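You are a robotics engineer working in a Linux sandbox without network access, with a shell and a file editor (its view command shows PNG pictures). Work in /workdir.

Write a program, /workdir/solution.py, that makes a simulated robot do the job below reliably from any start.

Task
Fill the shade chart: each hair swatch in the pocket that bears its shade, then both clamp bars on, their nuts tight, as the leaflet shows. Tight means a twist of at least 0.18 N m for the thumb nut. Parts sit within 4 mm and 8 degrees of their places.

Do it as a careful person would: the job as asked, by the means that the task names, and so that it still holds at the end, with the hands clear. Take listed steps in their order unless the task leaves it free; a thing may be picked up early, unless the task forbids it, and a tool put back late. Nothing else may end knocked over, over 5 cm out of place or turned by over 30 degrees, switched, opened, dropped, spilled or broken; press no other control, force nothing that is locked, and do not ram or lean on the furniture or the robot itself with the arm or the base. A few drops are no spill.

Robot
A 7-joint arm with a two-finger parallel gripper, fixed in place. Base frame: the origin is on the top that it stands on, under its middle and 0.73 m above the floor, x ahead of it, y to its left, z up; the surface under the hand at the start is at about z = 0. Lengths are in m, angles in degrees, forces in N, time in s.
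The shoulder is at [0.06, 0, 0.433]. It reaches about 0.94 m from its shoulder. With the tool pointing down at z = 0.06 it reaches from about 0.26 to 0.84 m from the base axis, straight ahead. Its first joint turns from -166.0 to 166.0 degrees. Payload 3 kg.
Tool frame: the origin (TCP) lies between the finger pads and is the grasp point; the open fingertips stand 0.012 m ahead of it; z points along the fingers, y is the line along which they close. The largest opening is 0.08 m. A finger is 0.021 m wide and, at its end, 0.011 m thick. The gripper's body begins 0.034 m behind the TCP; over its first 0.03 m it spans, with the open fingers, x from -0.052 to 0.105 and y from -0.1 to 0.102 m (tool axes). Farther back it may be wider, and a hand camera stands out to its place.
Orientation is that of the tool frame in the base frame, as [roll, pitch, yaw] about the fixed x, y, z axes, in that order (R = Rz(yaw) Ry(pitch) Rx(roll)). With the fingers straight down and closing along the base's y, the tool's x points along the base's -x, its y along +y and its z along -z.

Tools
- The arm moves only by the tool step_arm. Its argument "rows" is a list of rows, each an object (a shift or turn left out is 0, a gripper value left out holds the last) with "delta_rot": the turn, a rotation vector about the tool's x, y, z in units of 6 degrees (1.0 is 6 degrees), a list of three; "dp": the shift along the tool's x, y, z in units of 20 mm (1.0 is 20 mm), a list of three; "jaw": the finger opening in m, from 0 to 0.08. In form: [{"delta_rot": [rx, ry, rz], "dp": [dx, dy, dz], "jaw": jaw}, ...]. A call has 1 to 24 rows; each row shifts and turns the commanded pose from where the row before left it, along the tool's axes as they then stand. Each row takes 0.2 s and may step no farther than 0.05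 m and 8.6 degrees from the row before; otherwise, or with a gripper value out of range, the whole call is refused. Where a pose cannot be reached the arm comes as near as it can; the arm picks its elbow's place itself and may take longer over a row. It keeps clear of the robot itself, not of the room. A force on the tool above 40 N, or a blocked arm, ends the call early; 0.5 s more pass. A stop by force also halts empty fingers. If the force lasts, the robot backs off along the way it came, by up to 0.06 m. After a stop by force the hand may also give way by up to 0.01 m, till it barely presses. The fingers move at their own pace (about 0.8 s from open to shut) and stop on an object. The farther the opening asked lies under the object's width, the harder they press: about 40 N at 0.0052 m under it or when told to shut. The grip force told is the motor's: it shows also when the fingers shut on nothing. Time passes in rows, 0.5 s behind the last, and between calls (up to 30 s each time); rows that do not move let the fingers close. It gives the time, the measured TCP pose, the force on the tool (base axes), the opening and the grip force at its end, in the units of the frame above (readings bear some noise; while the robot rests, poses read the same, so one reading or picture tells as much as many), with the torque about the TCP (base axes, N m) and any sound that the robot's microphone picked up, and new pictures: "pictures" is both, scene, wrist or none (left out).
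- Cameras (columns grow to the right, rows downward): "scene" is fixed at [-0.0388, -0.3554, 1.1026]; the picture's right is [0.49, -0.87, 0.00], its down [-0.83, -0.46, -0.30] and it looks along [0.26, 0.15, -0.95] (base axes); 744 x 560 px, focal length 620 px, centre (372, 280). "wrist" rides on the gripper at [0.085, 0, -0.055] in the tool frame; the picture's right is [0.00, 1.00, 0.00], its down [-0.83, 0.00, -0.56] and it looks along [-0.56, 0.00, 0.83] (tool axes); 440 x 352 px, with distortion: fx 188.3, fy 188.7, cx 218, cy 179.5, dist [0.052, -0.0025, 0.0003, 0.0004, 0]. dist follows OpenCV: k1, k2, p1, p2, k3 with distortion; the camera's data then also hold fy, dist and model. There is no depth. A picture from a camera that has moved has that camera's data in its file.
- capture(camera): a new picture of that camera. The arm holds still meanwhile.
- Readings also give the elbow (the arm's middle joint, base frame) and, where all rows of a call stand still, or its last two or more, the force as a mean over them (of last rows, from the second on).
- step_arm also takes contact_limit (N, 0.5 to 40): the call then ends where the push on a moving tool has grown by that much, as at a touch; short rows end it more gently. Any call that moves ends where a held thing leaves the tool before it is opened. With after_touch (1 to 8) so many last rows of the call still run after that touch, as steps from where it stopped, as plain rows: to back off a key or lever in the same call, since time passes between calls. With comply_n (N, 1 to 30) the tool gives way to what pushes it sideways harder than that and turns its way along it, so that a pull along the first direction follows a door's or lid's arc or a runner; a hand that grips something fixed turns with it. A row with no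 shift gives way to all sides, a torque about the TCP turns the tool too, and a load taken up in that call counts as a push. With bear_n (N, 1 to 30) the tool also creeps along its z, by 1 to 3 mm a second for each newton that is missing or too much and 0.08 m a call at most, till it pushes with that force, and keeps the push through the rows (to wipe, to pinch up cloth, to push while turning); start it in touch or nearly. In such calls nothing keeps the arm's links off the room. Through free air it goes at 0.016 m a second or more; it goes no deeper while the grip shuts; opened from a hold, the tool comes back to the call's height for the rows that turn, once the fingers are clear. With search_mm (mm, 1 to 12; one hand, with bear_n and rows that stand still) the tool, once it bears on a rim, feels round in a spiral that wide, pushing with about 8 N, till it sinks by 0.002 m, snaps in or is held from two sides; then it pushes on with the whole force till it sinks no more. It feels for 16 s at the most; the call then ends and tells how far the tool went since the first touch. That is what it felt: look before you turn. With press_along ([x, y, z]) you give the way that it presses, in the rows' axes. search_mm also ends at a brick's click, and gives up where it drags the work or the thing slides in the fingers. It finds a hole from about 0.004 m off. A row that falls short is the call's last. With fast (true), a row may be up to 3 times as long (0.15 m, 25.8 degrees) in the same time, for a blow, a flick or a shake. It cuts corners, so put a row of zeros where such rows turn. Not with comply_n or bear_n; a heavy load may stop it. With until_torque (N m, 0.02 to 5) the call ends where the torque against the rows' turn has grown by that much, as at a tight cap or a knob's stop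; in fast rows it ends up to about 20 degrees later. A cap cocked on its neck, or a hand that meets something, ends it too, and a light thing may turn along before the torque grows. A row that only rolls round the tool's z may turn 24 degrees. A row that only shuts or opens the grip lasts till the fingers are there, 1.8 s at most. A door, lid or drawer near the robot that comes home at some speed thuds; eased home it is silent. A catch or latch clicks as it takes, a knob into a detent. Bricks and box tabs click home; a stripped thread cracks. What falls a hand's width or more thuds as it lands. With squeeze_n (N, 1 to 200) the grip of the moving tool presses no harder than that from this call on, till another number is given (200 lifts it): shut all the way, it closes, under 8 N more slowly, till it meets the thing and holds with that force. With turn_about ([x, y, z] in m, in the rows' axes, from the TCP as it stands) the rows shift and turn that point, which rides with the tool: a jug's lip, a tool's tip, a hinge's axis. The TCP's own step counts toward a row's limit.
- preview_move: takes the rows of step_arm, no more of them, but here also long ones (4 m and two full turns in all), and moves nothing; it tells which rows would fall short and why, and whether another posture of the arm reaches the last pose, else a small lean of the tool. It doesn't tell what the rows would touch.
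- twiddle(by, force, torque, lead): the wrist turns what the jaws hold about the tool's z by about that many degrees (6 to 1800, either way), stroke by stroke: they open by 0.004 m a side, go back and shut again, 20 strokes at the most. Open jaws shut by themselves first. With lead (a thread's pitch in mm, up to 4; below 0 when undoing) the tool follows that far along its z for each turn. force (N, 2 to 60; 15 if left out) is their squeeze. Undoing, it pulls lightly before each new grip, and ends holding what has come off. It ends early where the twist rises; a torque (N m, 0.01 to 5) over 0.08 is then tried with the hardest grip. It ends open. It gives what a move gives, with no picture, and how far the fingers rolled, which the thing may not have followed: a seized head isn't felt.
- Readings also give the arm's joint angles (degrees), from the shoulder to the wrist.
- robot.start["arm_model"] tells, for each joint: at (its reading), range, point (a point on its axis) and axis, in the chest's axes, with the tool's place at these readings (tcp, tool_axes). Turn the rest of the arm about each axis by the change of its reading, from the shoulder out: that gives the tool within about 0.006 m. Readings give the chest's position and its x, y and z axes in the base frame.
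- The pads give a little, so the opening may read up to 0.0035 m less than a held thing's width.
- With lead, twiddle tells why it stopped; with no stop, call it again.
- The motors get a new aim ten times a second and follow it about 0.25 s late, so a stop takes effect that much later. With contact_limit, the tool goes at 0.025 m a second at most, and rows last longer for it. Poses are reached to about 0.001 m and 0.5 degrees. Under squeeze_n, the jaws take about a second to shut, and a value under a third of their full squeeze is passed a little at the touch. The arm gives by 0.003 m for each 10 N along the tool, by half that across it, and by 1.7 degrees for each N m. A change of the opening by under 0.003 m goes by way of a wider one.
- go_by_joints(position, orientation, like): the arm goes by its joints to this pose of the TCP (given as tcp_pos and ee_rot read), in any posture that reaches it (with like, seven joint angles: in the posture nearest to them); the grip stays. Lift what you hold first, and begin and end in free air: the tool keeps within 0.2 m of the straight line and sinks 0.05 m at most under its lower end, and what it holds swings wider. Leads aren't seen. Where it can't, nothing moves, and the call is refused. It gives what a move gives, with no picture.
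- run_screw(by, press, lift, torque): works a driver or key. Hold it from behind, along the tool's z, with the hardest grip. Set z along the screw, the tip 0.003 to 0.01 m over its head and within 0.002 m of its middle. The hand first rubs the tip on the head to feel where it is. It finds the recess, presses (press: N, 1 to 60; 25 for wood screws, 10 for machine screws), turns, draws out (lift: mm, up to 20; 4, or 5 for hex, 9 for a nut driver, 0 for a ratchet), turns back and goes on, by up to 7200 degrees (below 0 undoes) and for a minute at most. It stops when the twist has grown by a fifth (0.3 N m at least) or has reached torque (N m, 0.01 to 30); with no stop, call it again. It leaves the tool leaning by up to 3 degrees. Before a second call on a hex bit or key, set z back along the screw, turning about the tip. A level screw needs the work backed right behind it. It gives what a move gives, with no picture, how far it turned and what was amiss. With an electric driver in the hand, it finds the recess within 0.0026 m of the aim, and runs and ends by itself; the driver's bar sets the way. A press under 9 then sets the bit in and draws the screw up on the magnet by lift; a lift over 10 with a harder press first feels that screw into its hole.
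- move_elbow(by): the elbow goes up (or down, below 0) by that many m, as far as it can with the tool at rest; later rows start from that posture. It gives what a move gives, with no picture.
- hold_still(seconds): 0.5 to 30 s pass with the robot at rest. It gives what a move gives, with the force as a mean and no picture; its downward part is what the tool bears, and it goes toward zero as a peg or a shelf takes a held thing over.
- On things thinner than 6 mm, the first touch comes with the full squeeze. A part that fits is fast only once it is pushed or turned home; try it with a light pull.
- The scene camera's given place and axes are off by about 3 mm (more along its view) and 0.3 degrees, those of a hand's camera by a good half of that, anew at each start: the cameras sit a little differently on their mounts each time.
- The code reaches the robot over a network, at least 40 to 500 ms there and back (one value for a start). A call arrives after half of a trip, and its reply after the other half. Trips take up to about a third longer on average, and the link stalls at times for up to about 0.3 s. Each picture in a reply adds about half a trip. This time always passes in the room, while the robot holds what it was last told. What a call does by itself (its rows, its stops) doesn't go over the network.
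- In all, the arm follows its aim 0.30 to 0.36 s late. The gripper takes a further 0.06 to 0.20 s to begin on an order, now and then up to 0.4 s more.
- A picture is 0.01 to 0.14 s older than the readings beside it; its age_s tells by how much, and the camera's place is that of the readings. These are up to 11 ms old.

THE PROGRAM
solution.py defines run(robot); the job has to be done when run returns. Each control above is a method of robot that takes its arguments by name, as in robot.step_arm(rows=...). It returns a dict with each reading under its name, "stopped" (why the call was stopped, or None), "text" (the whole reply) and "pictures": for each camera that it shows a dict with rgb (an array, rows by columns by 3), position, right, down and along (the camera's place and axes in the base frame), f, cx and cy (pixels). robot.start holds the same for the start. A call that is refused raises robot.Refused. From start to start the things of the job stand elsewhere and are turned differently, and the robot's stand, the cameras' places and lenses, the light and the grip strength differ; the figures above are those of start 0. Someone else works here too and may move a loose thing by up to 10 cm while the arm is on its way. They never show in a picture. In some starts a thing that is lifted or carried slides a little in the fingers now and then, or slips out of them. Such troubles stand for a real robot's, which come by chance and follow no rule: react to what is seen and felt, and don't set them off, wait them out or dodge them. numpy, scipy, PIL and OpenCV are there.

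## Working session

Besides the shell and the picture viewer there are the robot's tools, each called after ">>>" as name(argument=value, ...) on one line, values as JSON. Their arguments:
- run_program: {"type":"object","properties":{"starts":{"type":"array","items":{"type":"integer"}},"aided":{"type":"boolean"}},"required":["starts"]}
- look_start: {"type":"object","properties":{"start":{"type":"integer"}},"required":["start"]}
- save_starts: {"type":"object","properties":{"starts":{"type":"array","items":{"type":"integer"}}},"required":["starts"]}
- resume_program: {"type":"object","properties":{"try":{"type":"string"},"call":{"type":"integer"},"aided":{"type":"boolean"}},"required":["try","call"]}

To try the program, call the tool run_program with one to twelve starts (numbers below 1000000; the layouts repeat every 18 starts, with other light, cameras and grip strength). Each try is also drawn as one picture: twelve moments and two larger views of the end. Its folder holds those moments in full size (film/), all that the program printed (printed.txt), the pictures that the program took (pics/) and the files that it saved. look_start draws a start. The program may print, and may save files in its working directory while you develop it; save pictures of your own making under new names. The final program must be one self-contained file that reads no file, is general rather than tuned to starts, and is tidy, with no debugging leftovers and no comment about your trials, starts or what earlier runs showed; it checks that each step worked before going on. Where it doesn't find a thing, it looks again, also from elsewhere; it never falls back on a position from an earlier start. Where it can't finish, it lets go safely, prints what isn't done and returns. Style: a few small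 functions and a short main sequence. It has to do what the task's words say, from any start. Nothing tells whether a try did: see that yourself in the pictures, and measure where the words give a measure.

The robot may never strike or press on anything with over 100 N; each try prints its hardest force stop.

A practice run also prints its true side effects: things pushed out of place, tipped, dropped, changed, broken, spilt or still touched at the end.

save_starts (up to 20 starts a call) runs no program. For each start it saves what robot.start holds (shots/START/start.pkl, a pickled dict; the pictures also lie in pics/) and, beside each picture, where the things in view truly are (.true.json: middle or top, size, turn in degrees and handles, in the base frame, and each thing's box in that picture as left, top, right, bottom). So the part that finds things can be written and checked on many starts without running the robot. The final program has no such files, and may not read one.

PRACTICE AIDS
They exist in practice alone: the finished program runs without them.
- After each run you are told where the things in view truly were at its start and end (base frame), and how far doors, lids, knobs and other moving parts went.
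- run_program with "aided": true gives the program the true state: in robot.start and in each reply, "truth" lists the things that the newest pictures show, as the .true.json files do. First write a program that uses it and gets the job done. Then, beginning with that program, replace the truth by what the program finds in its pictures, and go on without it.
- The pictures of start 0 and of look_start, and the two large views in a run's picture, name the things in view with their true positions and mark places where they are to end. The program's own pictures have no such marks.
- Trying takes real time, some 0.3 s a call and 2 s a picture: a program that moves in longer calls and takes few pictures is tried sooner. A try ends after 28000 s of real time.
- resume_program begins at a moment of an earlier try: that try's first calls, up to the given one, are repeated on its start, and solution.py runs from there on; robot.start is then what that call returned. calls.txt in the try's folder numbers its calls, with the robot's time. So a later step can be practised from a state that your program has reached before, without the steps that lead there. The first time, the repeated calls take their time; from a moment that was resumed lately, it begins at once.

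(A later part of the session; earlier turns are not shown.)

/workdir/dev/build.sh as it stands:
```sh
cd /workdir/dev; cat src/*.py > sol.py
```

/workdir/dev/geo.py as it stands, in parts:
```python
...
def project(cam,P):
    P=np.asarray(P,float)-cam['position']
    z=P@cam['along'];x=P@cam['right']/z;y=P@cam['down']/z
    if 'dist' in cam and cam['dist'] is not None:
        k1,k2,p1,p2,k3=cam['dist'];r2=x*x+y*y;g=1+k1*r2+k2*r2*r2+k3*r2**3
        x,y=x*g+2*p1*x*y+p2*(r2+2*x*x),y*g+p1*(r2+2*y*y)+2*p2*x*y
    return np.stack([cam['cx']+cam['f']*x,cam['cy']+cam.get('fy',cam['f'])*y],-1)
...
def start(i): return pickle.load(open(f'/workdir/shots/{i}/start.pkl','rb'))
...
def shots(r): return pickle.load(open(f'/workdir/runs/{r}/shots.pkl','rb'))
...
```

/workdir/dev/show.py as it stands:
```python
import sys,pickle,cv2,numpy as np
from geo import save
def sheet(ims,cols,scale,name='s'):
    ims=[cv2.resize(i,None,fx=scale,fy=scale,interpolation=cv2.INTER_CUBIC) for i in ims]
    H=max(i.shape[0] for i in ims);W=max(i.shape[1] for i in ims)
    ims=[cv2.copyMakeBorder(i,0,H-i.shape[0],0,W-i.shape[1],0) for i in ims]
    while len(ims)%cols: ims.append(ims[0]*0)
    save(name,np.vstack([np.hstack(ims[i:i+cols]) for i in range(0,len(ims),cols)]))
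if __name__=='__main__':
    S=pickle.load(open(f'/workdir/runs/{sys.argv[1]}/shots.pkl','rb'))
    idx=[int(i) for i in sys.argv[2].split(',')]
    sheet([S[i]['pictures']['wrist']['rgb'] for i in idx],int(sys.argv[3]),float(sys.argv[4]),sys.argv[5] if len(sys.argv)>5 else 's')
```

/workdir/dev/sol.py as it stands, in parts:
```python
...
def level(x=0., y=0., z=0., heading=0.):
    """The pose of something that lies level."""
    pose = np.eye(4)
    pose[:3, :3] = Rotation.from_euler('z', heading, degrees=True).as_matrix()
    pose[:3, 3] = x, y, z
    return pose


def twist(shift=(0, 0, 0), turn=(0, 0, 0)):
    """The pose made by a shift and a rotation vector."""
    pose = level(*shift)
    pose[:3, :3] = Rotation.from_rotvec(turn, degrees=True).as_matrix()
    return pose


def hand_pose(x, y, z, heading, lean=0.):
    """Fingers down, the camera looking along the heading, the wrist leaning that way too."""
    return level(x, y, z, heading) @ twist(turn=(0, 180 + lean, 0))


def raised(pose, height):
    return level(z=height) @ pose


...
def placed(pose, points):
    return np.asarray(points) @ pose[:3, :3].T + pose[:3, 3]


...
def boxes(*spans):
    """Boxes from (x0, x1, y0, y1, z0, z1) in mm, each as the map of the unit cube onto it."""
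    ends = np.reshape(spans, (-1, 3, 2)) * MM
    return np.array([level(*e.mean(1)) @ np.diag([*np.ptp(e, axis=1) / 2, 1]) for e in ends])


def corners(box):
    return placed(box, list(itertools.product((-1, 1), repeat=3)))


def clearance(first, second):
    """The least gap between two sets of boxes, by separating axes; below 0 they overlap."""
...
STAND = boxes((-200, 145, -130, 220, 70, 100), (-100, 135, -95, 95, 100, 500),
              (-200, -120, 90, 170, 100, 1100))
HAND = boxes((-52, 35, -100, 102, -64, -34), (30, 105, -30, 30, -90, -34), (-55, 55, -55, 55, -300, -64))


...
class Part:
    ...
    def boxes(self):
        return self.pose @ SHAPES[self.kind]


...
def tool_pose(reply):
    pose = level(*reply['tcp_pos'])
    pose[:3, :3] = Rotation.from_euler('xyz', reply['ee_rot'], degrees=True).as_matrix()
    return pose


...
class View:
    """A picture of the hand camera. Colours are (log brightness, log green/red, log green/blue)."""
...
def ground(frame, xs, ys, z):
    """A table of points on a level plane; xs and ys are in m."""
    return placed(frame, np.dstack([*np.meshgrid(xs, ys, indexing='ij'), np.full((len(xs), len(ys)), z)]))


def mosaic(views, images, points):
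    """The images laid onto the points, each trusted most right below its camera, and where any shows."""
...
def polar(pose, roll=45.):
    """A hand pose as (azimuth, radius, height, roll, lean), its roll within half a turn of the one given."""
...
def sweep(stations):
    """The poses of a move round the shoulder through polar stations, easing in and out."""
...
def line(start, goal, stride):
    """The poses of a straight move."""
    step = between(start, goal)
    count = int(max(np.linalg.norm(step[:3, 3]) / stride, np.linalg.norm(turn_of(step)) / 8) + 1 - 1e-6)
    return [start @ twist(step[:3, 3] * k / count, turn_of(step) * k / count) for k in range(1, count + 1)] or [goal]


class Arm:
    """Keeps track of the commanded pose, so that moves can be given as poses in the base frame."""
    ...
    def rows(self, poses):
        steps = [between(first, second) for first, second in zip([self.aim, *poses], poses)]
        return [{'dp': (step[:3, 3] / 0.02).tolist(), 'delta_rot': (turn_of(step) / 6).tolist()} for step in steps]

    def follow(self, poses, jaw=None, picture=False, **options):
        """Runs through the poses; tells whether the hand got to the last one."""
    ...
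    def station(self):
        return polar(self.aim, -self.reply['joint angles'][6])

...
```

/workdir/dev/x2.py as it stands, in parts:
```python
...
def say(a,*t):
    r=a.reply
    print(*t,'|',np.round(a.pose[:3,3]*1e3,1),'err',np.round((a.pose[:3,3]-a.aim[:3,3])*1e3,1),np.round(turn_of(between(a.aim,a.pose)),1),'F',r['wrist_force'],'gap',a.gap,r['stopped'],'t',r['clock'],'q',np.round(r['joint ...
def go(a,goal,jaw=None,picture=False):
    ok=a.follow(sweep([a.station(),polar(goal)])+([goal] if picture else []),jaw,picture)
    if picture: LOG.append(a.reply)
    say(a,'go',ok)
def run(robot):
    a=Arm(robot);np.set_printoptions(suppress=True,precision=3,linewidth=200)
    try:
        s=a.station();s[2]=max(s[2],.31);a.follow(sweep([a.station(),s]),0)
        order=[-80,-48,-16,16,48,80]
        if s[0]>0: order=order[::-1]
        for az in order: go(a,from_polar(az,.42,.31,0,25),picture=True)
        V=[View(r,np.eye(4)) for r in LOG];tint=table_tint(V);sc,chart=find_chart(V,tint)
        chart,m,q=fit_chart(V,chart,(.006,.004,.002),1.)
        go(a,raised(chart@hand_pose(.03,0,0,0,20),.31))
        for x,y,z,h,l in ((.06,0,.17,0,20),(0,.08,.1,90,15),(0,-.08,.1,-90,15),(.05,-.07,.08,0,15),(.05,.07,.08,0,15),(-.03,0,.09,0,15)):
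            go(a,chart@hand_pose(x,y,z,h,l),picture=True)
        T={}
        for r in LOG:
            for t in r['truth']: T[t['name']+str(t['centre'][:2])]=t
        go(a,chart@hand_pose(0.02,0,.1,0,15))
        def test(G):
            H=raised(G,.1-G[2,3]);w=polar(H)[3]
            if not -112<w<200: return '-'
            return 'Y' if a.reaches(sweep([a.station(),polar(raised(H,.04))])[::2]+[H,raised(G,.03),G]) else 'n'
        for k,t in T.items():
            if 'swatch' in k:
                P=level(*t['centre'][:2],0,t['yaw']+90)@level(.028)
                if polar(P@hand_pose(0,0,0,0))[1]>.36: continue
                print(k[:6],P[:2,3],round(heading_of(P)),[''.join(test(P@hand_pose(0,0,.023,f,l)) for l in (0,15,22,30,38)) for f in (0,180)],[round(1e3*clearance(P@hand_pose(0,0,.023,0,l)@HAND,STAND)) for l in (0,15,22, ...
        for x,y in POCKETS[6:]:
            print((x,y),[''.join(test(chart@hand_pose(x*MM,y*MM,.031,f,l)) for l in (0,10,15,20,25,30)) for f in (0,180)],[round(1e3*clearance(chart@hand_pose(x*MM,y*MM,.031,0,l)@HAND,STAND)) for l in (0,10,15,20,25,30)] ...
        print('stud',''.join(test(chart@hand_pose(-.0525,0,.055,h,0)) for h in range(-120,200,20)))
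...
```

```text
[-0.8  0.1  0.1] [-0.1 -0.1  0.1] F [-0.2, -0.1, -0.4] gap 0.0 None t 5.3 q [-10   7 -70 132   6  71  -5]
go True | [ 341.5 -312.3  310.5] err [ 0.5 -0.2  0.5] [-0.2  0.2  0.3] F [0.2, 0.4, 0.0] gap 0.0 None t 8.0 q [  5   4 -54 132   3  71  -3]
go True | [ 463.1 -116.3  310.6] err [-0.6 -0.5  0.6] [0.1 0.  0.1] F [0.7, 0.4, 0.7] gap 0.0 None t 10.6 q [ 20   3 -36 132   2  71  -1]
go True | [463.3 114.9 309.2] err [-0.4 -0.9 -0.8] [-0.1  0.3  0. ] F [0.0, 0.4, 0.5] gap 0.0 None t 13.2 q [ 34   3 -18 132   1  71  -1]
go True | [340.6 312.7 311. ] err [-0.4  0.6  1. ] [-0.2  0.   0. ] F [1.0, -0.2, 0.3] gap 0.0 None t 15.8 q [ 49   2  -1 132   0  71   0]
go True | [132.7 413.3 310.5] err [-0.2 -0.3  0.5] [0.  0.1 0.2] F [-0.4, -0.4, 0.2] gap 0.0 None t 18.4 q [ 63   2  17 132  -1  71   1]
go True | [307.3 169.3 309.6] err [-0.6  0.2 -0.4] [-0.2 -0.   0. ] F [-0.7, -0.8, -0.2] gap 0.0 None t 23.3 q [ 38 -21  -4 158  -1  63   1]
go True | [332.9 187.2 169.7] err [ 0.2  1.1 -0.3] [-0.   0.   0.1] F [-0.1, -0.3, 0.5] gap 0.0 None t 25.4 q [ 38   8  -3 155   1  38  -1]
go True | [239.1 217.5 100.9] err [ 1.2 -0.5  0.9] [-0.4 -0.1  0.2] F [-0.3, -0.3, 0.3] gap 0.0 None t 29.2 q [ 61  19 -15 161 -69  10  -9]
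go True | [329.   85.9 101.6] err [ 0.4 -0.3  1.6] [-0.1 -0.1  0.3] F [-0.9, 0.1, 1.1] gap 0.0 None t 36.0 q [-13  21  32 164  53   4  20]
go True | [364.7 122.4  80.8] err [ 0.6 -0.4  0.8] [0.3 0.2 0.1] F [0.8, -0.1, 0.6] gap 0.0 None t 39.9 q [ 23  25  -2 154 -10  16  -2]
go True | [285.3 237.9  80.5] err [ 0.5 -0.2  0.5] [-0.1 -0.   0.1] F [-0.1, 0.4, 0.2] gap 0.0 None t 42.1 q [ 35  25   8 154  -4  16  13]
go True | [259.1 134.7  90.9] err [ 0.6 -0.4  0.9] [-0.1 -0.   0.1] F [-0.2, -0.6, -0.1] gap 0.0 None t 44.1 q [ 30  19   1 169  -9   7   6]
go True | [300.  163.2 100.9] err [ 0.3 -0.2  0.9] [-0.2 -0.   0.2] F [-0.4, 0.1, 0.3] gap 0.0 None t 45.7 q [ 28  18   4 162  -7  15   5]
gold h [-0.057  0.31 ] 30 ['nnYYY', 'nnnnn'] [-14, -8, -6, -3, 0]
cream  [ 0.32  -0.139] 64 ['YYYYY', 'YYYYY'] [68, 73, 75, 78, 81]
pink h [0.057 0.305] 26 ['nnnnn', 'nnnnn'] [-17, -15, -13, -10, -8]
(-52.5, 114) ['nnYYYY', 'nnnnnn'] [-35, -30, -27, -23, -19, -14]
(-52.5, 76) ['nnnnYY', 'nnnnnn'] [-35, -26, -21, -16, -10, -4]
(-52.5, 38) ['nnYYYY', 'nnnnnn'] [-30, -22, -15, -7, 0, 8]
(-52.5, -38) ['YYYYYY', 'YYYnnn'] [13, 19, 23, 28, 33, 39]
(-52.5, -76) ['YYYYYY', 'YYYnnn'] [35, 41, 45, 49, 54, 60]
(-52.5, -114) ['YYYYYY', '------'] [56, 62, 66, 71, 76, 82]
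stud -nnYYYYnnnnnYYYY

start 17: the program ran to its end; ended at 88 s after 116 calls; force stops 0; side effects: none; picture: runs/009_start17/film.png
truly, at the start (base frame, m): black hair swatch middle [0.444, 0.155, 0.009], turned -131.0 degrees; brown hair swatch middle [0.327, -0.345, 0.009], turned -94.0 degrees; gold hair swatch middle [0.231, 0.27, 0.009], turned -72.0 degrees; cream hair swatch middle [0.22, -0.341, 0.009], turned -135.0 degrees; grey hair swatch middle [0.298, -0.504, 0.009], turned -133.0 degrees; orange hair swatch middle [0.37, 0.239, 0.009], turned -93.0 degrees; red hair swatch middle [0.101, -0.38, 0.009], turned -96.0 degrees; pink hair swatch middle [0.19, 0.171, 0.009], turned -79.0 degrees; purple hair swatch middle [0.28, -0.428, 0.009], turned -101.0 degrees; blue hair swatch middle [0.457, 0.32, 0.009], turned -112.0 degrees; green hair swatch middle [0.158, -0.452, 0.009], turned -119.0 degrees; clamp bar middle [0.358, 0.119, 0.006], turned -10.0 degrees; clamp bar middle [0.279, -0.31, 0.006], turned -10.0 degrees; thumb nut middle [0.49, 0.215, 0.009], turned -74.0 degrees; thumb nut middle [0.372, -0.445, 0.009], turned -133.0 degrees; leaflet middle [0.593, -0.145, 0.133], turned -100.0 degrees
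truly, at the end (base frame, m): brown hair swatch middle [0.327, -0.345, 0.009], turned -94.0 degrees; gold hair swatch middle [0.231, 0.27, 0.009], turned -72.0 degrees; cream hair swatch middle [0.22, -0.341, 0.009], turned -135.0 degrees; grey hair swatch middle [0.298, -0.504, 0.009], turned -133.0 degrees; orange hair swatch middle [0.37, 0.239, 0.009], turned -93.0 degrees; red hair swatch middle [0.101, -0.38, 0.009], turned -96.0 degrees; pink hair swatch middle [0.19, 0.171, 0.009], turned -79.0 degrees; purple hair swatch middle [0.28, -0.428, 0.009], turned -101.0 degrees; blue hair swatch middle [0.457, 0.32, 0.009], turned -112.0 degrees; green hair swatch middle [0.158, -0.452, 0.009], turned -119.0 degrees; clamp bar middle [0.358, 0.119, 0.006], turned -10.0 degrees; clamp bar middle [0.279, -0.31, 0.006], turned -10.0 degrees; thumb nut middle [0.372, -0.445, 0.009], turned -133.0 degrees; leaflet middle [0.593, -0.145, 0.133], turned -100.0 degrees
4] [ 0.   0.  -0.1] F [0.6, -0.2, 0.4] gap 0.0001 None t 6.3 q [-78   2  -2 132   0  70   0]
go True | [ 341.6 -311.6  309.6] err [ 0.6  0.5 -0.4] [ 0.1  0.1 -0. ] F [0.3, 0.5, 0.4] gap 0.0001 None t 9.3 q [-60   3  12 132  -1  71   0]
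go True | [ 463.  -113.9  310.8] err [-0.7  1.9  0.8] [-0.   0.1  0.3] F [0.1, 0.7, -0.1] gap 0.0001 None t 12.2 q [-42   2  26 132  -1  71   1]
go True | [464.4 116.1 310.8] err [0.7 0.3 0.8] [ 0.2  0.  -0. ] F [-0.2, 0.1, -0.2] gap 0.0001 None t 15.2 q [-23   3  40 132  -2  71   2]
go True | [341.9 312.5 311.4] err [0.9 0.4 1.4] [0.2 0.1 0.3] F [0.1, 0.2, -0.8] gap 0.0001 None t 18.2 q [-10   5  59 132  -4  71   4]
go True | [134.1 412.8 310.4] err [ 1.2 -0.8  0.4] [ 0.3  0.1 -0. ] F [0.0, -0.4, 0.8] gap 0.0001 None t 21.2 q [  7   8  74 132  -8  71   6]
go True | [334.9 -97.3 311. ] err [-1.1  0.4  1. ] [ 0.1 -0.1 -0.1] F [0.6, -0.1, -0.4] gap 0.0001 None t 28.5 q [-40 -25  23 159   7  64 -14]
go True | [ 367.1 -103.2  170.7] err [ 1.6 -0.1  0.7] [ 0.1 -0.  -0.1] F [-1.1, 0.2, 0.0] gap 0.0001 None t 30.9 q [-43   7  24 156 -10  38   0]
go True | [321.4 -14.3 101. ] err [ 0.3 -0.8  1. ] [0.2 0.2 0. ] F [-0.3, 0.1, -0.4] gap 0.0001 None t 35.1 q [-28  19  17 162 -92  21   0]
go True | [ 292.8 -172.7  101.6] err [ 0.9 -1.8  1.6] [ 0.1 -0.2 -0.2] F [-0.5, 0.7, -1.4] gap 0.0001 None t 42.5 q [-78  22  31 166   6   4  47]
go True | [ 343.2 -171.1   81.7] err [ 0.3 -1.   1.7] [0.2 0.1 0. ] F [0.5, -0.2, -0.4] gap 0.0001 None t 46.6 q [-50  26  13 152 -39  21  12]
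go True | [370.8 -33.3  80.8] err [ 2.4 -0.8  0.8] [0.2 0.1 0. ] F [0.0, 0.2, 0.6] gap 0.0001 None t 49.2 q [-37  27  20 155 -37  19  30]
go True | [277.2 -87.5  90.4] err [ 0.2 -0.8  0.4] [0.2 0.1 0. ] F [-0.5, -0.3, 0.9] gap 0.0001 None t 51.6 q [-42  20   8 166 -50  12  27]
go True | [326.4 -97.6 100.2] err [ 0.2 -1.8  0.2] [0.2 0.1 0. ] F [-1.1, 0.4, 0.5] gap 0.0001 None t 53.5 q [-47  20  18 161 -38  18  19]
gold h [0.258 0.279] 18 ['YYYYY', 'YYYYY'] [20, 33, 41, 51, 119]
pink h [0.217 0.176] 11 ['nnYYY', 'Ynnnn'] [-36, -23, -12, 1, 15]
teal h [0.185 0.297] -18 ['nnnnY', 'nnnnn'] [-14, -13, -9, -3, 2]
(-52.5, 114) ['YYYYYY', 'YYYYYn'] [22, 29, 34, 40, 46, 52]
(-52.5, 76) ['nnYYYY', 'YYYnnn'] [15, 22, 27, 33, 39, 46]
(-52.5, 38) ['nnYYYY', 'YYnnnn'] [8, 15, 20, 26, 32, 39]
(-52.5, -38) ['nYYYYY', '------'] [-6, 2, 7, 12, 19, 25]
(-52.5, -76) ['nYYYYY', '------'] [-6, 2, 7, 12, 19, 25]
(-52.5, -114) ['YYYYYY', '------'] [16, 17, 18, 19, 21, 25]
stud YYYYYYYYYYYYYYYY
```

```bash
cd /workdir/dev; cat > v4.py <<'E'
from sol import *
import geo,pickle
from show import sheet
out=[]
for i in (0,8,16):
    S=geo.shots(f'009_start{i}');V=[View(s,np.eye(4)) for s in S[:6]]
    xs=np.arange(.4,-.25,-.001);ys=np.arange(.45,-.35,-.001)
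    for z in (.1,):
        P=ground(level(),xs,ys,z)
        im=np.dstack([mosaic(V,[v.rgb[...,k].copy() for v in V],P)[0] for k in range(3)])
        im=np.clip(im*1.6,0,255).astype(np.uint8)
        cv2.rectangle(im,(450-220,400-145),(450+130,400+200),(255,0,0),1)
        out.append(im)
for i in (0,8,16): out.append(geo.start(i)['pictures']['scene']['rgb'])
sheet(out,3,.8,'s1')
E
python v4.py
```

```text
(no output)
```

View /workdir/dev/s1.png

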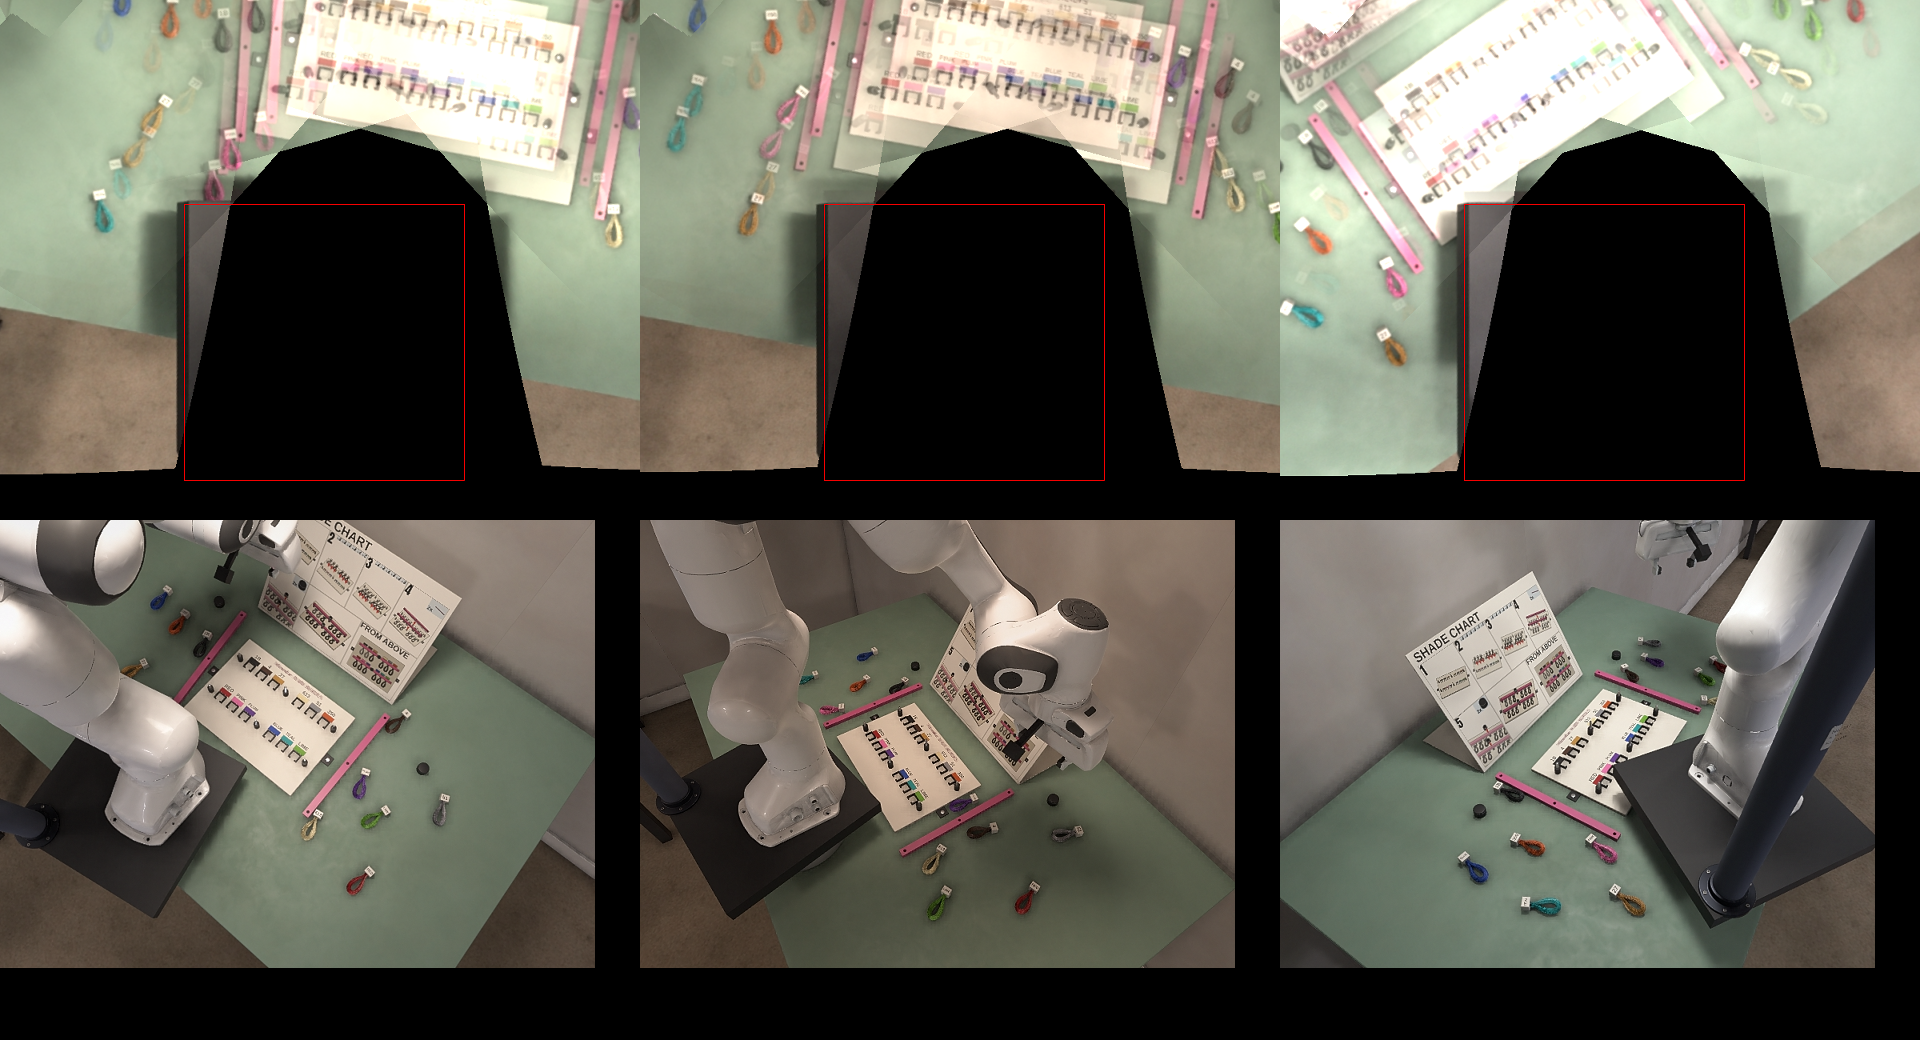

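```bash
cd /workdir/dev; cat > v5.py <<'E'
from sol import *
import geo,pickle
from show import sheet
out=[]
CAM=twist((.085,0,-.055),(0,-34,0))@boxes((-14,14,-14,14,-26,2))
for i in range(18):
    s=geo.start(i);c=s['pictures']['scene'];T=tool_pose(s)
    ctr=geo.project(c,placed(T,[.03,0,-.06]))
    if not(70<ctr[0]<680 and 60<ctr[1]<500): continue
    x0,y0=int(ctr[0]-90),int(ctr[1]-90)
    im=cv2.copyMakeBorder(c['rgb'],100,100,100,100,0)[y0+100:y0+280,x0+100:x0+280]
    im=cv2.resize(np.clip(im*1.5,0,255).astype(np.uint8),None,fx=3.5,fy=3.5,interpolation=cv2.INTER_CUBIC)
    for B,col in ((HAND[:1],(255,0,0)),(CAM,(0,255,0))):
      for b in T@B:
        P=(geo.project(c,corners(b))-(x0,y0)+.5)*3.5
        for j in range(8):
            for k in (1,2,4):
                if not j&k: cv2.line(im,tuple(P[j].astype(int)),tuple(P[j|k].astype(int)),col,1)
    out.append(im)
print(len(out))
sheet(out[:6],3,1,'s1')
E
python v5.py
```

```text
11
```

View /workdir/dev/s1.png

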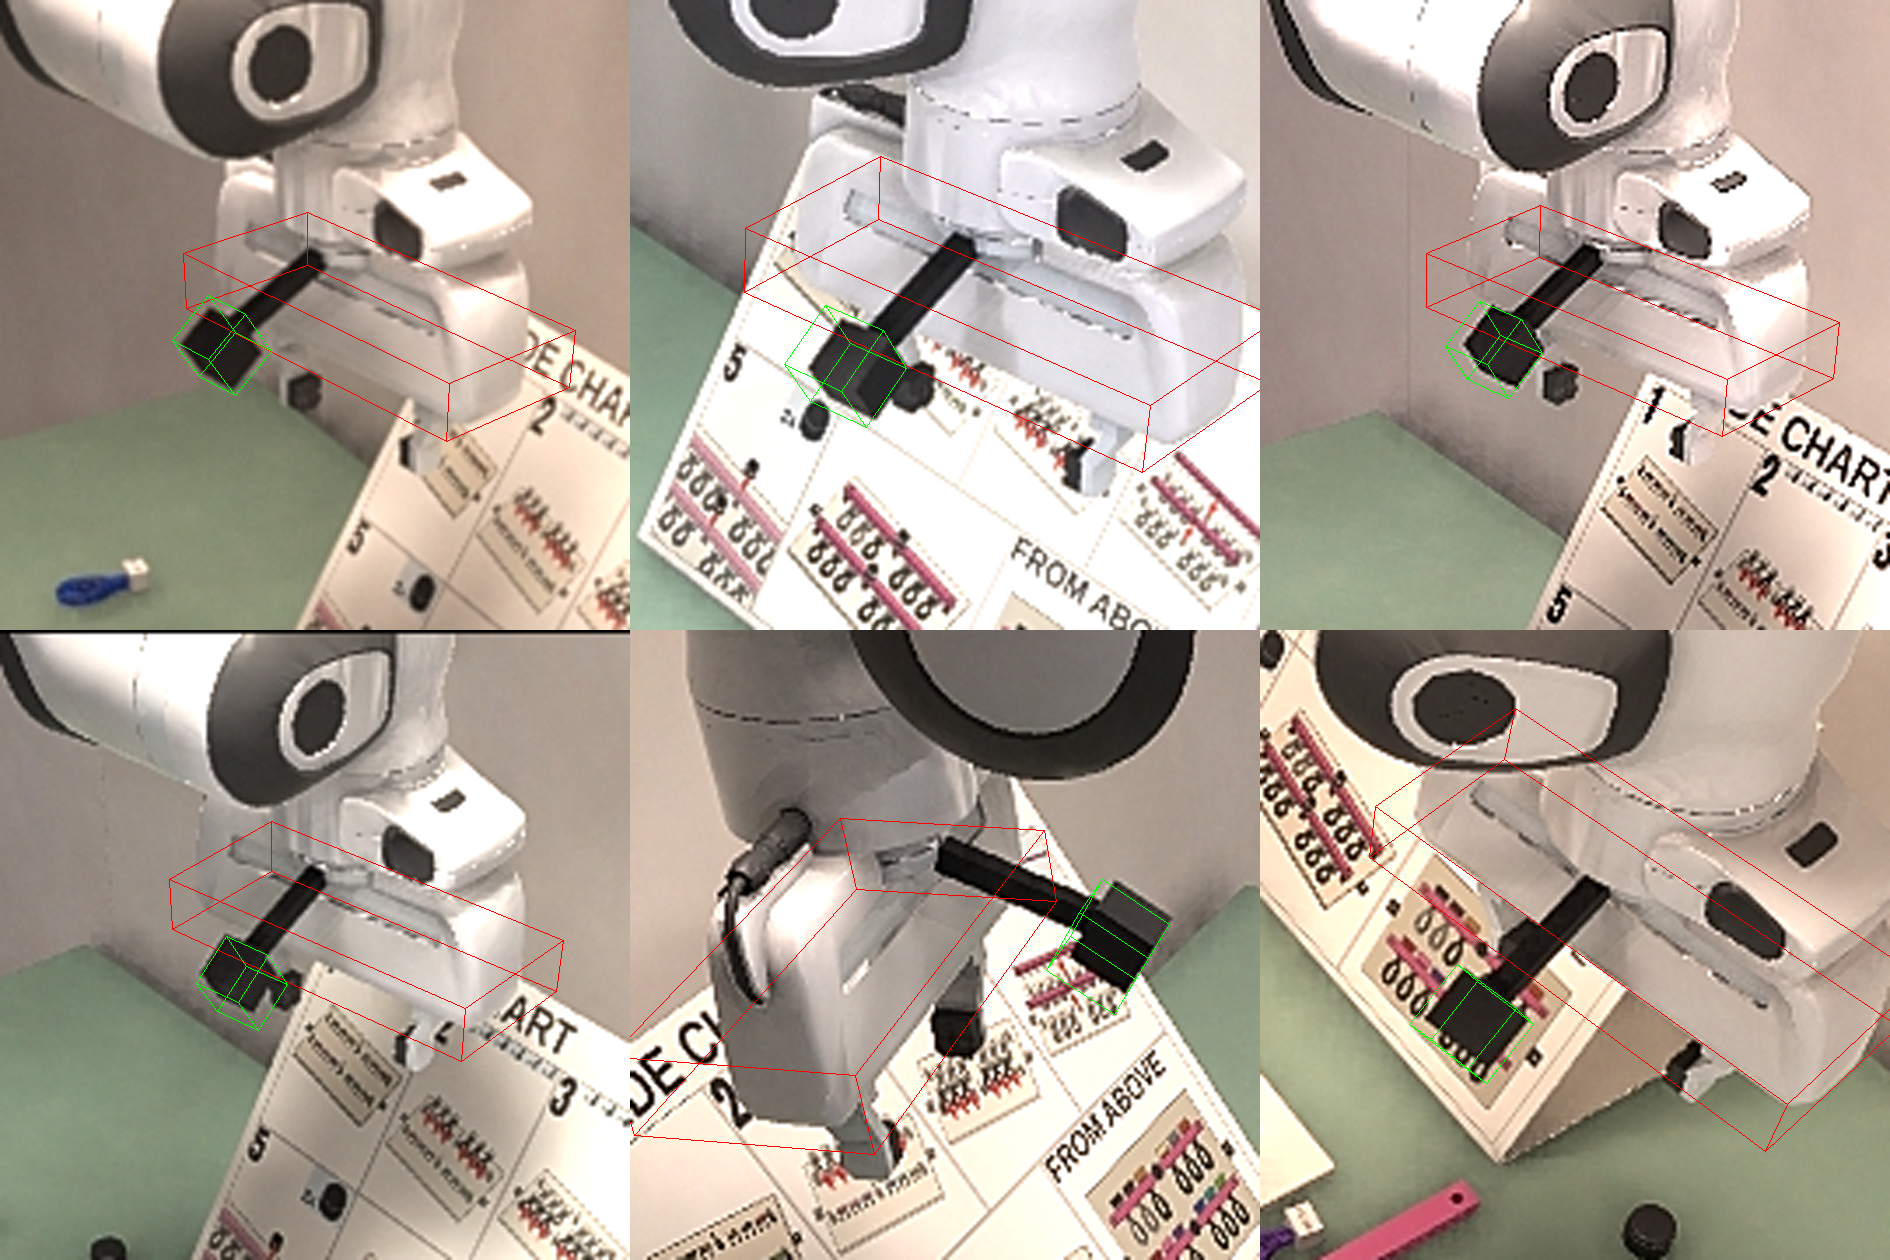

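```bash
cd /workdir/dev; python - <<'E'
s=open('src/a_model.py').read()
s=s.replace('''HAND = boxes((-52, 35, -100, 102, -64, -34), (30, 105, -30, 30, -90, -34), (-55, 55, -55, 55, -300, -64))
''','''HAND = np.concatenate([boxes((-24, 24, -102, 102, -60, -35), (-34, 34, -102, 102, -160, -60),
                             (-55, 55, -55, 55, -300, -105), (30, 85, -7, 7, -105, -62)),
                       twist((0.085, 0, -0.055), (0, -34, 0)) @ boxes((-13, 13, -13, 13, -25, 1))])
''')
open('src/a_model.py','w').write(s)
s=open('x2.py').read()
a=s.index('def run')
s=s[:a].replace("flush=True)","flush=True,file=F)").replace("LOG=[]","LOG=[];F=open('log.txt','w')")+'''def run(robot):
    a=Arm(robot);np.set_printoptions(suppress=True,precision=3,linewidth=200)
    k=16 if robot.start['tcp_pos'][1]>-.15 and robot.start['joint angles'][2]<-20 else 8
    chart=pickle.load(open('/workdir/dev/charts.pkl','rb'))[k][1]
    s=a.station();s[2]=max(s[2],.31);a.follow(sweep([a.station(),s]),0.03)
    go(a,chart@hand_pose(.03,0,.31,0,20))
    go(a,chart@hand_pose(.02,0,.09,0,15))
    def test(n,G):
        path=sweep([a.station(),polar(raised(G,.03))])+[G]
        r=robot.preview_move(rows=a.rows(path[::-(len(path)//23+1)][::-1]))
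        print(n,round(1e3*clearance(G@HAND,STAND)),r['text'].split('1.0]]')[-1][:420],file=F)
    for h in (-90,-45,0,45,90,135): test(('stud',h),chart@hand_pose(-.0525,0,.045,h,0))
    for l in (0,15,22): test(('pocket',l),chart@hand_pose(-.0525,.076,.031,0,l))
    test('in plate',hand_pose(.13,.28,.03,0,0))
    test('cam in plate',hand_pose(.10,.28,.03,90,0))
    go(a,chart@hand_pose(-.0525,0,.078,0,15))
    for h in (0,-45,-90,-45,0,45,90):
        go(a,chart@hand_pose(-.0525,0,.078,h,0));print(a.reply['text'].split('1.0]]')[-1][:300],a.reply['elbow'],file=F)
    F.close()
'''
open('x3.py','w').write(s)
E
sh build.sh; cat sol.py x3.py > ../solution.py
```

```text
(no output)
```

>>> run_program(starts=[8,16])

```text
start 8: the program ran to its end; ended at 23 s after 22 calls; force stops 0; side effects: none; picture: runs/010_start8/film.png
truly, at the start (base frame, m): black hair swatch middle [0.455, 0.203, 0.009], turned -84.0 degrees; brown hair swatch middle [0.3, -0.291, 0.009], turned -119.0 degrees; cream hair swatch middle [0.174, -0.271, 0.009], turned -77.0 degrees; grey hair swatch middle [0.436, -0.424, 0.009], turned -122.0 degrees; orange hair swatch middle [0.376, 0.288, 0.009], turned -87.0 degrees; red hair swatch middle [0.259, -0.46, 0.009], turned -81.0 degrees; pink hair swatch middle [0.258, 0.256, 0.009], turned -126.0 degrees; purple hair swatch middle [0.319, -0.211, 0.009], turned -110.0 degrees; blue hair swatch middle [0.471, 0.382, 0.009], turned -98.0 degrees; teal hair swatch middle [0.273, 0.415, 0.009], turned -106.0 degrees; green hair swatch middle [0.119, -0.347, 0.009], turned -74.0 degrees; clamp bar middle [0.358, 0.19, 0.006], turned -10.0 degrees; clamp bar middle [0.28, -0.239, 0.006], turned -10.0 degrees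; thumb nut middle [0.55, 0.238, 0.009], turned -87.0 degrees; thumb nut middle [0.484, -0.348, 0.009], turned -111.0 degrees; leaflet middle [0.589, -0.072, 0.133], turned -100.0 degrees
truly, at the end (base frame, m): black hair swatch middle [0.455, 0.203, 0.009], turned -84.0 degrees; brown hair swatch middle [0.3, -0.291, 0.009], turned -119.0 degrees; cream hair swatch middle [0.174, -0.271, 0.009], turned -77.0 degrees; grey hair swatch middle [0.436, -0.424, 0.009], turned -122.0 degrees; red hair swatch middle [0.259, -0.46, 0.009], turned -81.0 degrees; pink hair swatch middle [0.258, 0.256, 0.009], turned -126.0 degrees; purple hair swatch middle [0.319, -0.211, 0.009], turned -110.0 degrees; blue hair swatch middle [0.471, 0.382, 0.009], turned -98.0 degrees; green hair swatch middle [0.119, -0.347, 0.009], turned -74.0 degrees; clamp bar middle [0.358, 0.19, 0.006], turned -10.0 degrees; clamp bar middle [0.28, -0.239, 0.006], turned -10.0 degrees; thumb nut middle [0.484, -0.348, 0.009], turned -111.0 degrees; leaflet middle [0.589, -0.072, 0.133], turned -100.0 degrees

start 16: the program ran to its end; ended at 26 s after 22 calls; force stops 0; side effects: none; picture: runs/010_start16/film.png
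truly, at the start (base frame, m): black hair swatch middle [0.237, 0.416, 0.009], turned -49.0 degrees; brown hair swatch middle [0.498, -0.017, 0.009], turned -84.0 degrees; gold hair swatch middle [-0.081, 0.296, 0.009], turned -60.0 degrees; cream hair swatch middle [0.308, -0.164, 0.009], turned -26.0 degrees; grey hair swatch middle [0.608, -0.143, 0.009], turned -33.0 degrees; orange hair swatch middle [0.099, 0.421, 0.009], turned -47.0 degrees; red hair swatch middle [0.429, -0.267, 0.009], turned -82.0 degrees; pink hair swatch middle [0.032, 0.293, 0.009], turned -64.0 degrees; purple hair swatch middle [0.526, -0.106, 0.009], turned -56.0 degrees; blue hair swatch middle [0.093, 0.532, 0.009], turned -66.0 degrees; teal hair swatch middle [-0.026, 0.44, 0.009], turned -27.0 degrees; green hair swatch middle [0.4, -0.197, 0.009], turned -80.0 degrees; clamp bar middle [0.169, 0.338, 0.006], turned 35.0 degrees; clamp bar middle [0.417, -0.021, 0.006], turned 35.0 degrees; thumb nut middle [0.215, 0.487, 0.009], turned -76.0 degrees; thumb nut middle [0.59, -0.022, 0.009], turned -18.0 degrees
truly, at the end (base frame, m): black hair swatch middle [0.237, 0.416, 0.009], turned -49.0 degrees; gold hair swatch middle [-0.081, 0.296, 0.009], turned -60.0 degrees; cream hair swatch middle [0.308, -0.164, 0.009], turned -26.0 degrees; orange hair swatch middle [0.099, 0.421, 0.009], turned -47.0 degrees; red hair swatch middle [0.429, -0.267, 0.009], turned -82.0 degrees; pink hair swatch middle [0.032, 0.293, 0.009], turned -64.0 degrees; blue hair swatch middle [0.093, 0.532, 0.009], turned -66.0 degrees; teal hair swatch middle [-0.026, 0.44, 0.009], turned -27.0 degrees; green hair swatch middle [0.4, -0.197, 0.009], turned -80.0 degrees; clamp bar middle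 [0.169, 0.338, 0.006], turned 35.0 degrees; clamp bar middle [0.417, -0.021, 0.006], turned 35.0 degrees; thumb nut middle [0.215, 0.487, 0.009], turned -76.0 degrees; leaflet middle [0.514, 0.329, 0.133], turned -56.0 degrees
```

```bash
cd /workdir/runs; cat 010_start8/log.txt; echo; head -14 010_start16/log.txt
```

```text
go True | [336.2 -27.8 308.4] err [-1.6 -0.1 -1.6] [ 0.  -0.2 -0. ] F [-0.4, -0.5, -0.2] gap 0.0304 None t 5.4 q [-24 -26  19 161  10  64  -4]
go True | [328.  -25.6  89.6] err [ 0.1  0.3 -0.4] [-0.1  0.1 -0. ] F [-0.4, 0.3, -0.9] gap 0.0304 None t 8.0 q [-21  21   9 164 -18  11  16]
('stud', -90) 5 would fall short: row 12, 13 (row 12: the arm would meet the robot's body; short by 0.006 m and 8.0 degrees; no clear posture reaches the last pose from here; it does with the tool turned by [3.0, 15.0, 0.0] degrees about the base axes)
('stud', -45) 8 every row is in reach
('stud', 0) 9 would fall short: row 3, 4 (row 3: the arm would meet the robot's body; short by 0.006 m and 1.0 degrees; another posture of the arm reaches the last pose)
('stud', 45) 19 every row is in reach
('stud', 90) 5 would fall short: row 12, 13 (row 12: the arm would meet the robot's body; short by 0.006 m and 8.0 degrees; no clear posture reaches the last pose from here; it does with the tool turned by [-9.0, 12.0, 0.0] degrees about the base axes)
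('stud', 135) 8 would fall short: row 16 (row 16: the arm would meet the robot's body; short by 0.003 m and 5.0 degrees; another posture of the arm reaches the last pose)
('pocket', 0) 15 every row is in reach
('pocket', 15) 42 every row is in reach
('pocket', 22) 54 every row is in reach
in plate 0 would fall short: row 11, 12, 13, 14 (row 11: the arm would meet the robot's body; short by 0.033 m and 1.0 degrees; no clear posture reaches the last pose from here; it does with the tool turned by [-30.0, 0.0, 0.0] degrees about the base axes)
cam in plate -23 would fall short: row 16 (row 16: the arm would meet the robot's body; short by 0.023 m and 0.0 degrees; no clear posture reaches the last pose from here; it does with the tool turned by [-30.0, 0.0, 0.0] degrees about the base axes)
go True | [257.8 -13.   78.8] err [ 1.2 -0.1  0.8] [-0.1  0.  -0. ] F [-0.1, -0.4, 0.5] gap 0.0304 None t 13.9 q [-10  23  -2 173 -22  -1  20]
go False | [257.4 -12.9  78.9] err [0. 0. 0.] [-0.  0. -0.] F [0.9, 0.2, -0.1] gap 0.0304 None t 15.3 q [  0  26 -13 175 -30 -11  27]
 [0.2681, -0.0175, 0.6852]
go False | [257.3 -12.9  78.8] err [0. 0. 0.] [ 0.  0. -0.] F [0.3, -0.2, -1.2] gap 0.0304 None t 16.6 q [  0  25 -13 175 -30 -11  27]
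 [0.2681, -0.0175, 0.6852]
go False | [257.3 -12.9  78.8] err [0. 0. 0.] [ 0.  0. -0.] F [-0.6, -0.5, 0.2] gap 0.0304 None t 17.8 q [  0  25 -13 175 -30 -11  27]
 [0.2681, -0.0175, 0.6852]
go False | [257.3 -12.9  78.8] err [0. 0. 0.] [ 0.  0. -0.] F [-0.1, -0.5, -0.3] gap 0.0304 None t 19.0 q [  0  25 -13 175 -30 -11  27]
 [0.2681, -0.0175, 0.6852]
go False | [257.3 -12.9  78.8] err [0. 0. 0.] [ 0.  0. -0.] F [0.4, -0.3, 0.0] gap 0.0304 None t 20.3 q [  0  25 -13 175 -30 -11  27]
 [0.2681, -0.0175, 0.6852]
go False | [257.3 -12.9  78.8] err [0. 0. 0.] [ 0.  0. -0.] F [0.7, -0.3, -0.7] gap 0.0304 None t 21.5 q [  0  25 -13 175 -30 -11  27]
 [0.2681, -0.0175, 0.6852]
go False | [257.3 -12.9  78.8] err [0. 0. 0.] [ 0.  0. -0.] F [0.8, 0.2, 0.1] gap 0.0304 None t 22.7 q [  0  25 -13 175 -30 -11  27]
 [0.2681, -0.0175, 0.6852]

go True | [307.1 170.7 310.8] err [0.  0.3 0.8] [0.1 0.1 0.1] F [-0.2, -0.1, -0.4] gap 0.03 None t 5.2 q [ 47 -21 -12 157  -5  64   4]
go True | [299.9 165.   91.2] err [1.  0.3 1.2] [-0. -0.  0.] F [0.1, -0.3, -1.6] gap 0.03 None t 7.5 q [ 45  21  -6 161  14  14 -10]
('stud', -90) -3 would fall short: row 15 (row 15: the arm would meet the robot's body; short by 0.025 m and 0.0 degrees; no clear posture reaches the last pose from here; it does with the tool turned by [-9.0, 12.0, 0.0] degrees about the base axes)
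('stud', -45) -6 would fall short: row 9 (row 9: the arm would meet the robot's body; short by 0.01 m and 0.0 degrees; no clear posture reaches the last pose from here; it does with the tool turned by [-9.0, 12.0, 0.0] degrees about the base axes)
('stud', 0) 4 every row is in reach
('stud', 45) -10 would fall short: row 9 (row 9: the arm would meet the robot's body; short by 0.025 m and 0.0 degrees; no clear posture reaches the last pose from here; it does with the tool turned by [3.0, 15.0, 0.0] degrees about the base axes)
('stud', 90) -3 would fall short: row 15 (row 15: the arm would meet the robot's body; short by 0.025 m and 0.0 degrees; no clear posture reaches the last pose from here; it does with the tool turned by [-9.0, 12.0, 0.0] degrees about the base axes)
('stud', 135) 41 every row is in reach
('pocket', 0) -22 would fall short: row 4, 5, 6 (row 4: the arm would meet the robot's body; short by 0.009 m and 1.0 degrees; no clear posture reaches the last pose from here; it does with the tool turned by [-17.0, 25.0, 0.0] degrees about the base axes)
('pocket', 15) 1 would fall short: row 6 (row 6: the arm would meet the robot's body; short by 0.029 m and 0.0 degrees; no clear posture reaches the last pose from here; it does with the tool turned by [-14.0, 3.0, 3.0] degrees about the base axes)
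('pocket', 22) 10 would fall short: row 6 (row 6: the arm would meet the robot's body; short by 0.012 m and 0.0 degrees; no clear posture reaches the last pose from here; it does with the tool turned by [-14.0, 3.0, 4.0] degrees about the base axes)
in plate 0 would fall short: row 6, 7, 9 (row 6: the arm would meet the robot's body; short by 0.023 m and 4.0 degrees; no clear posture reaches the last pose from here; it does with the tool turned by [-30.0, 0.0, 0.0] degrees about the base axes)
cam in plate -23 would fall short: row 11 (row 11: the arm would meet the robot's body; short by 0.025 m and 0.0 degrees; no clear posture reaches the last pose from here; it does with the tool turned by [-30.0, 0.0, 0.0] degrees about the base axes)
go True | [240.1 123.3  78.7] err [0.6 0.1 0.7] [-0. -0.  0.] F [0.0, -0.5, 0.5] gap 0.03 None t 10.5 q [ 38  22   2 171  17   2 -12]
```

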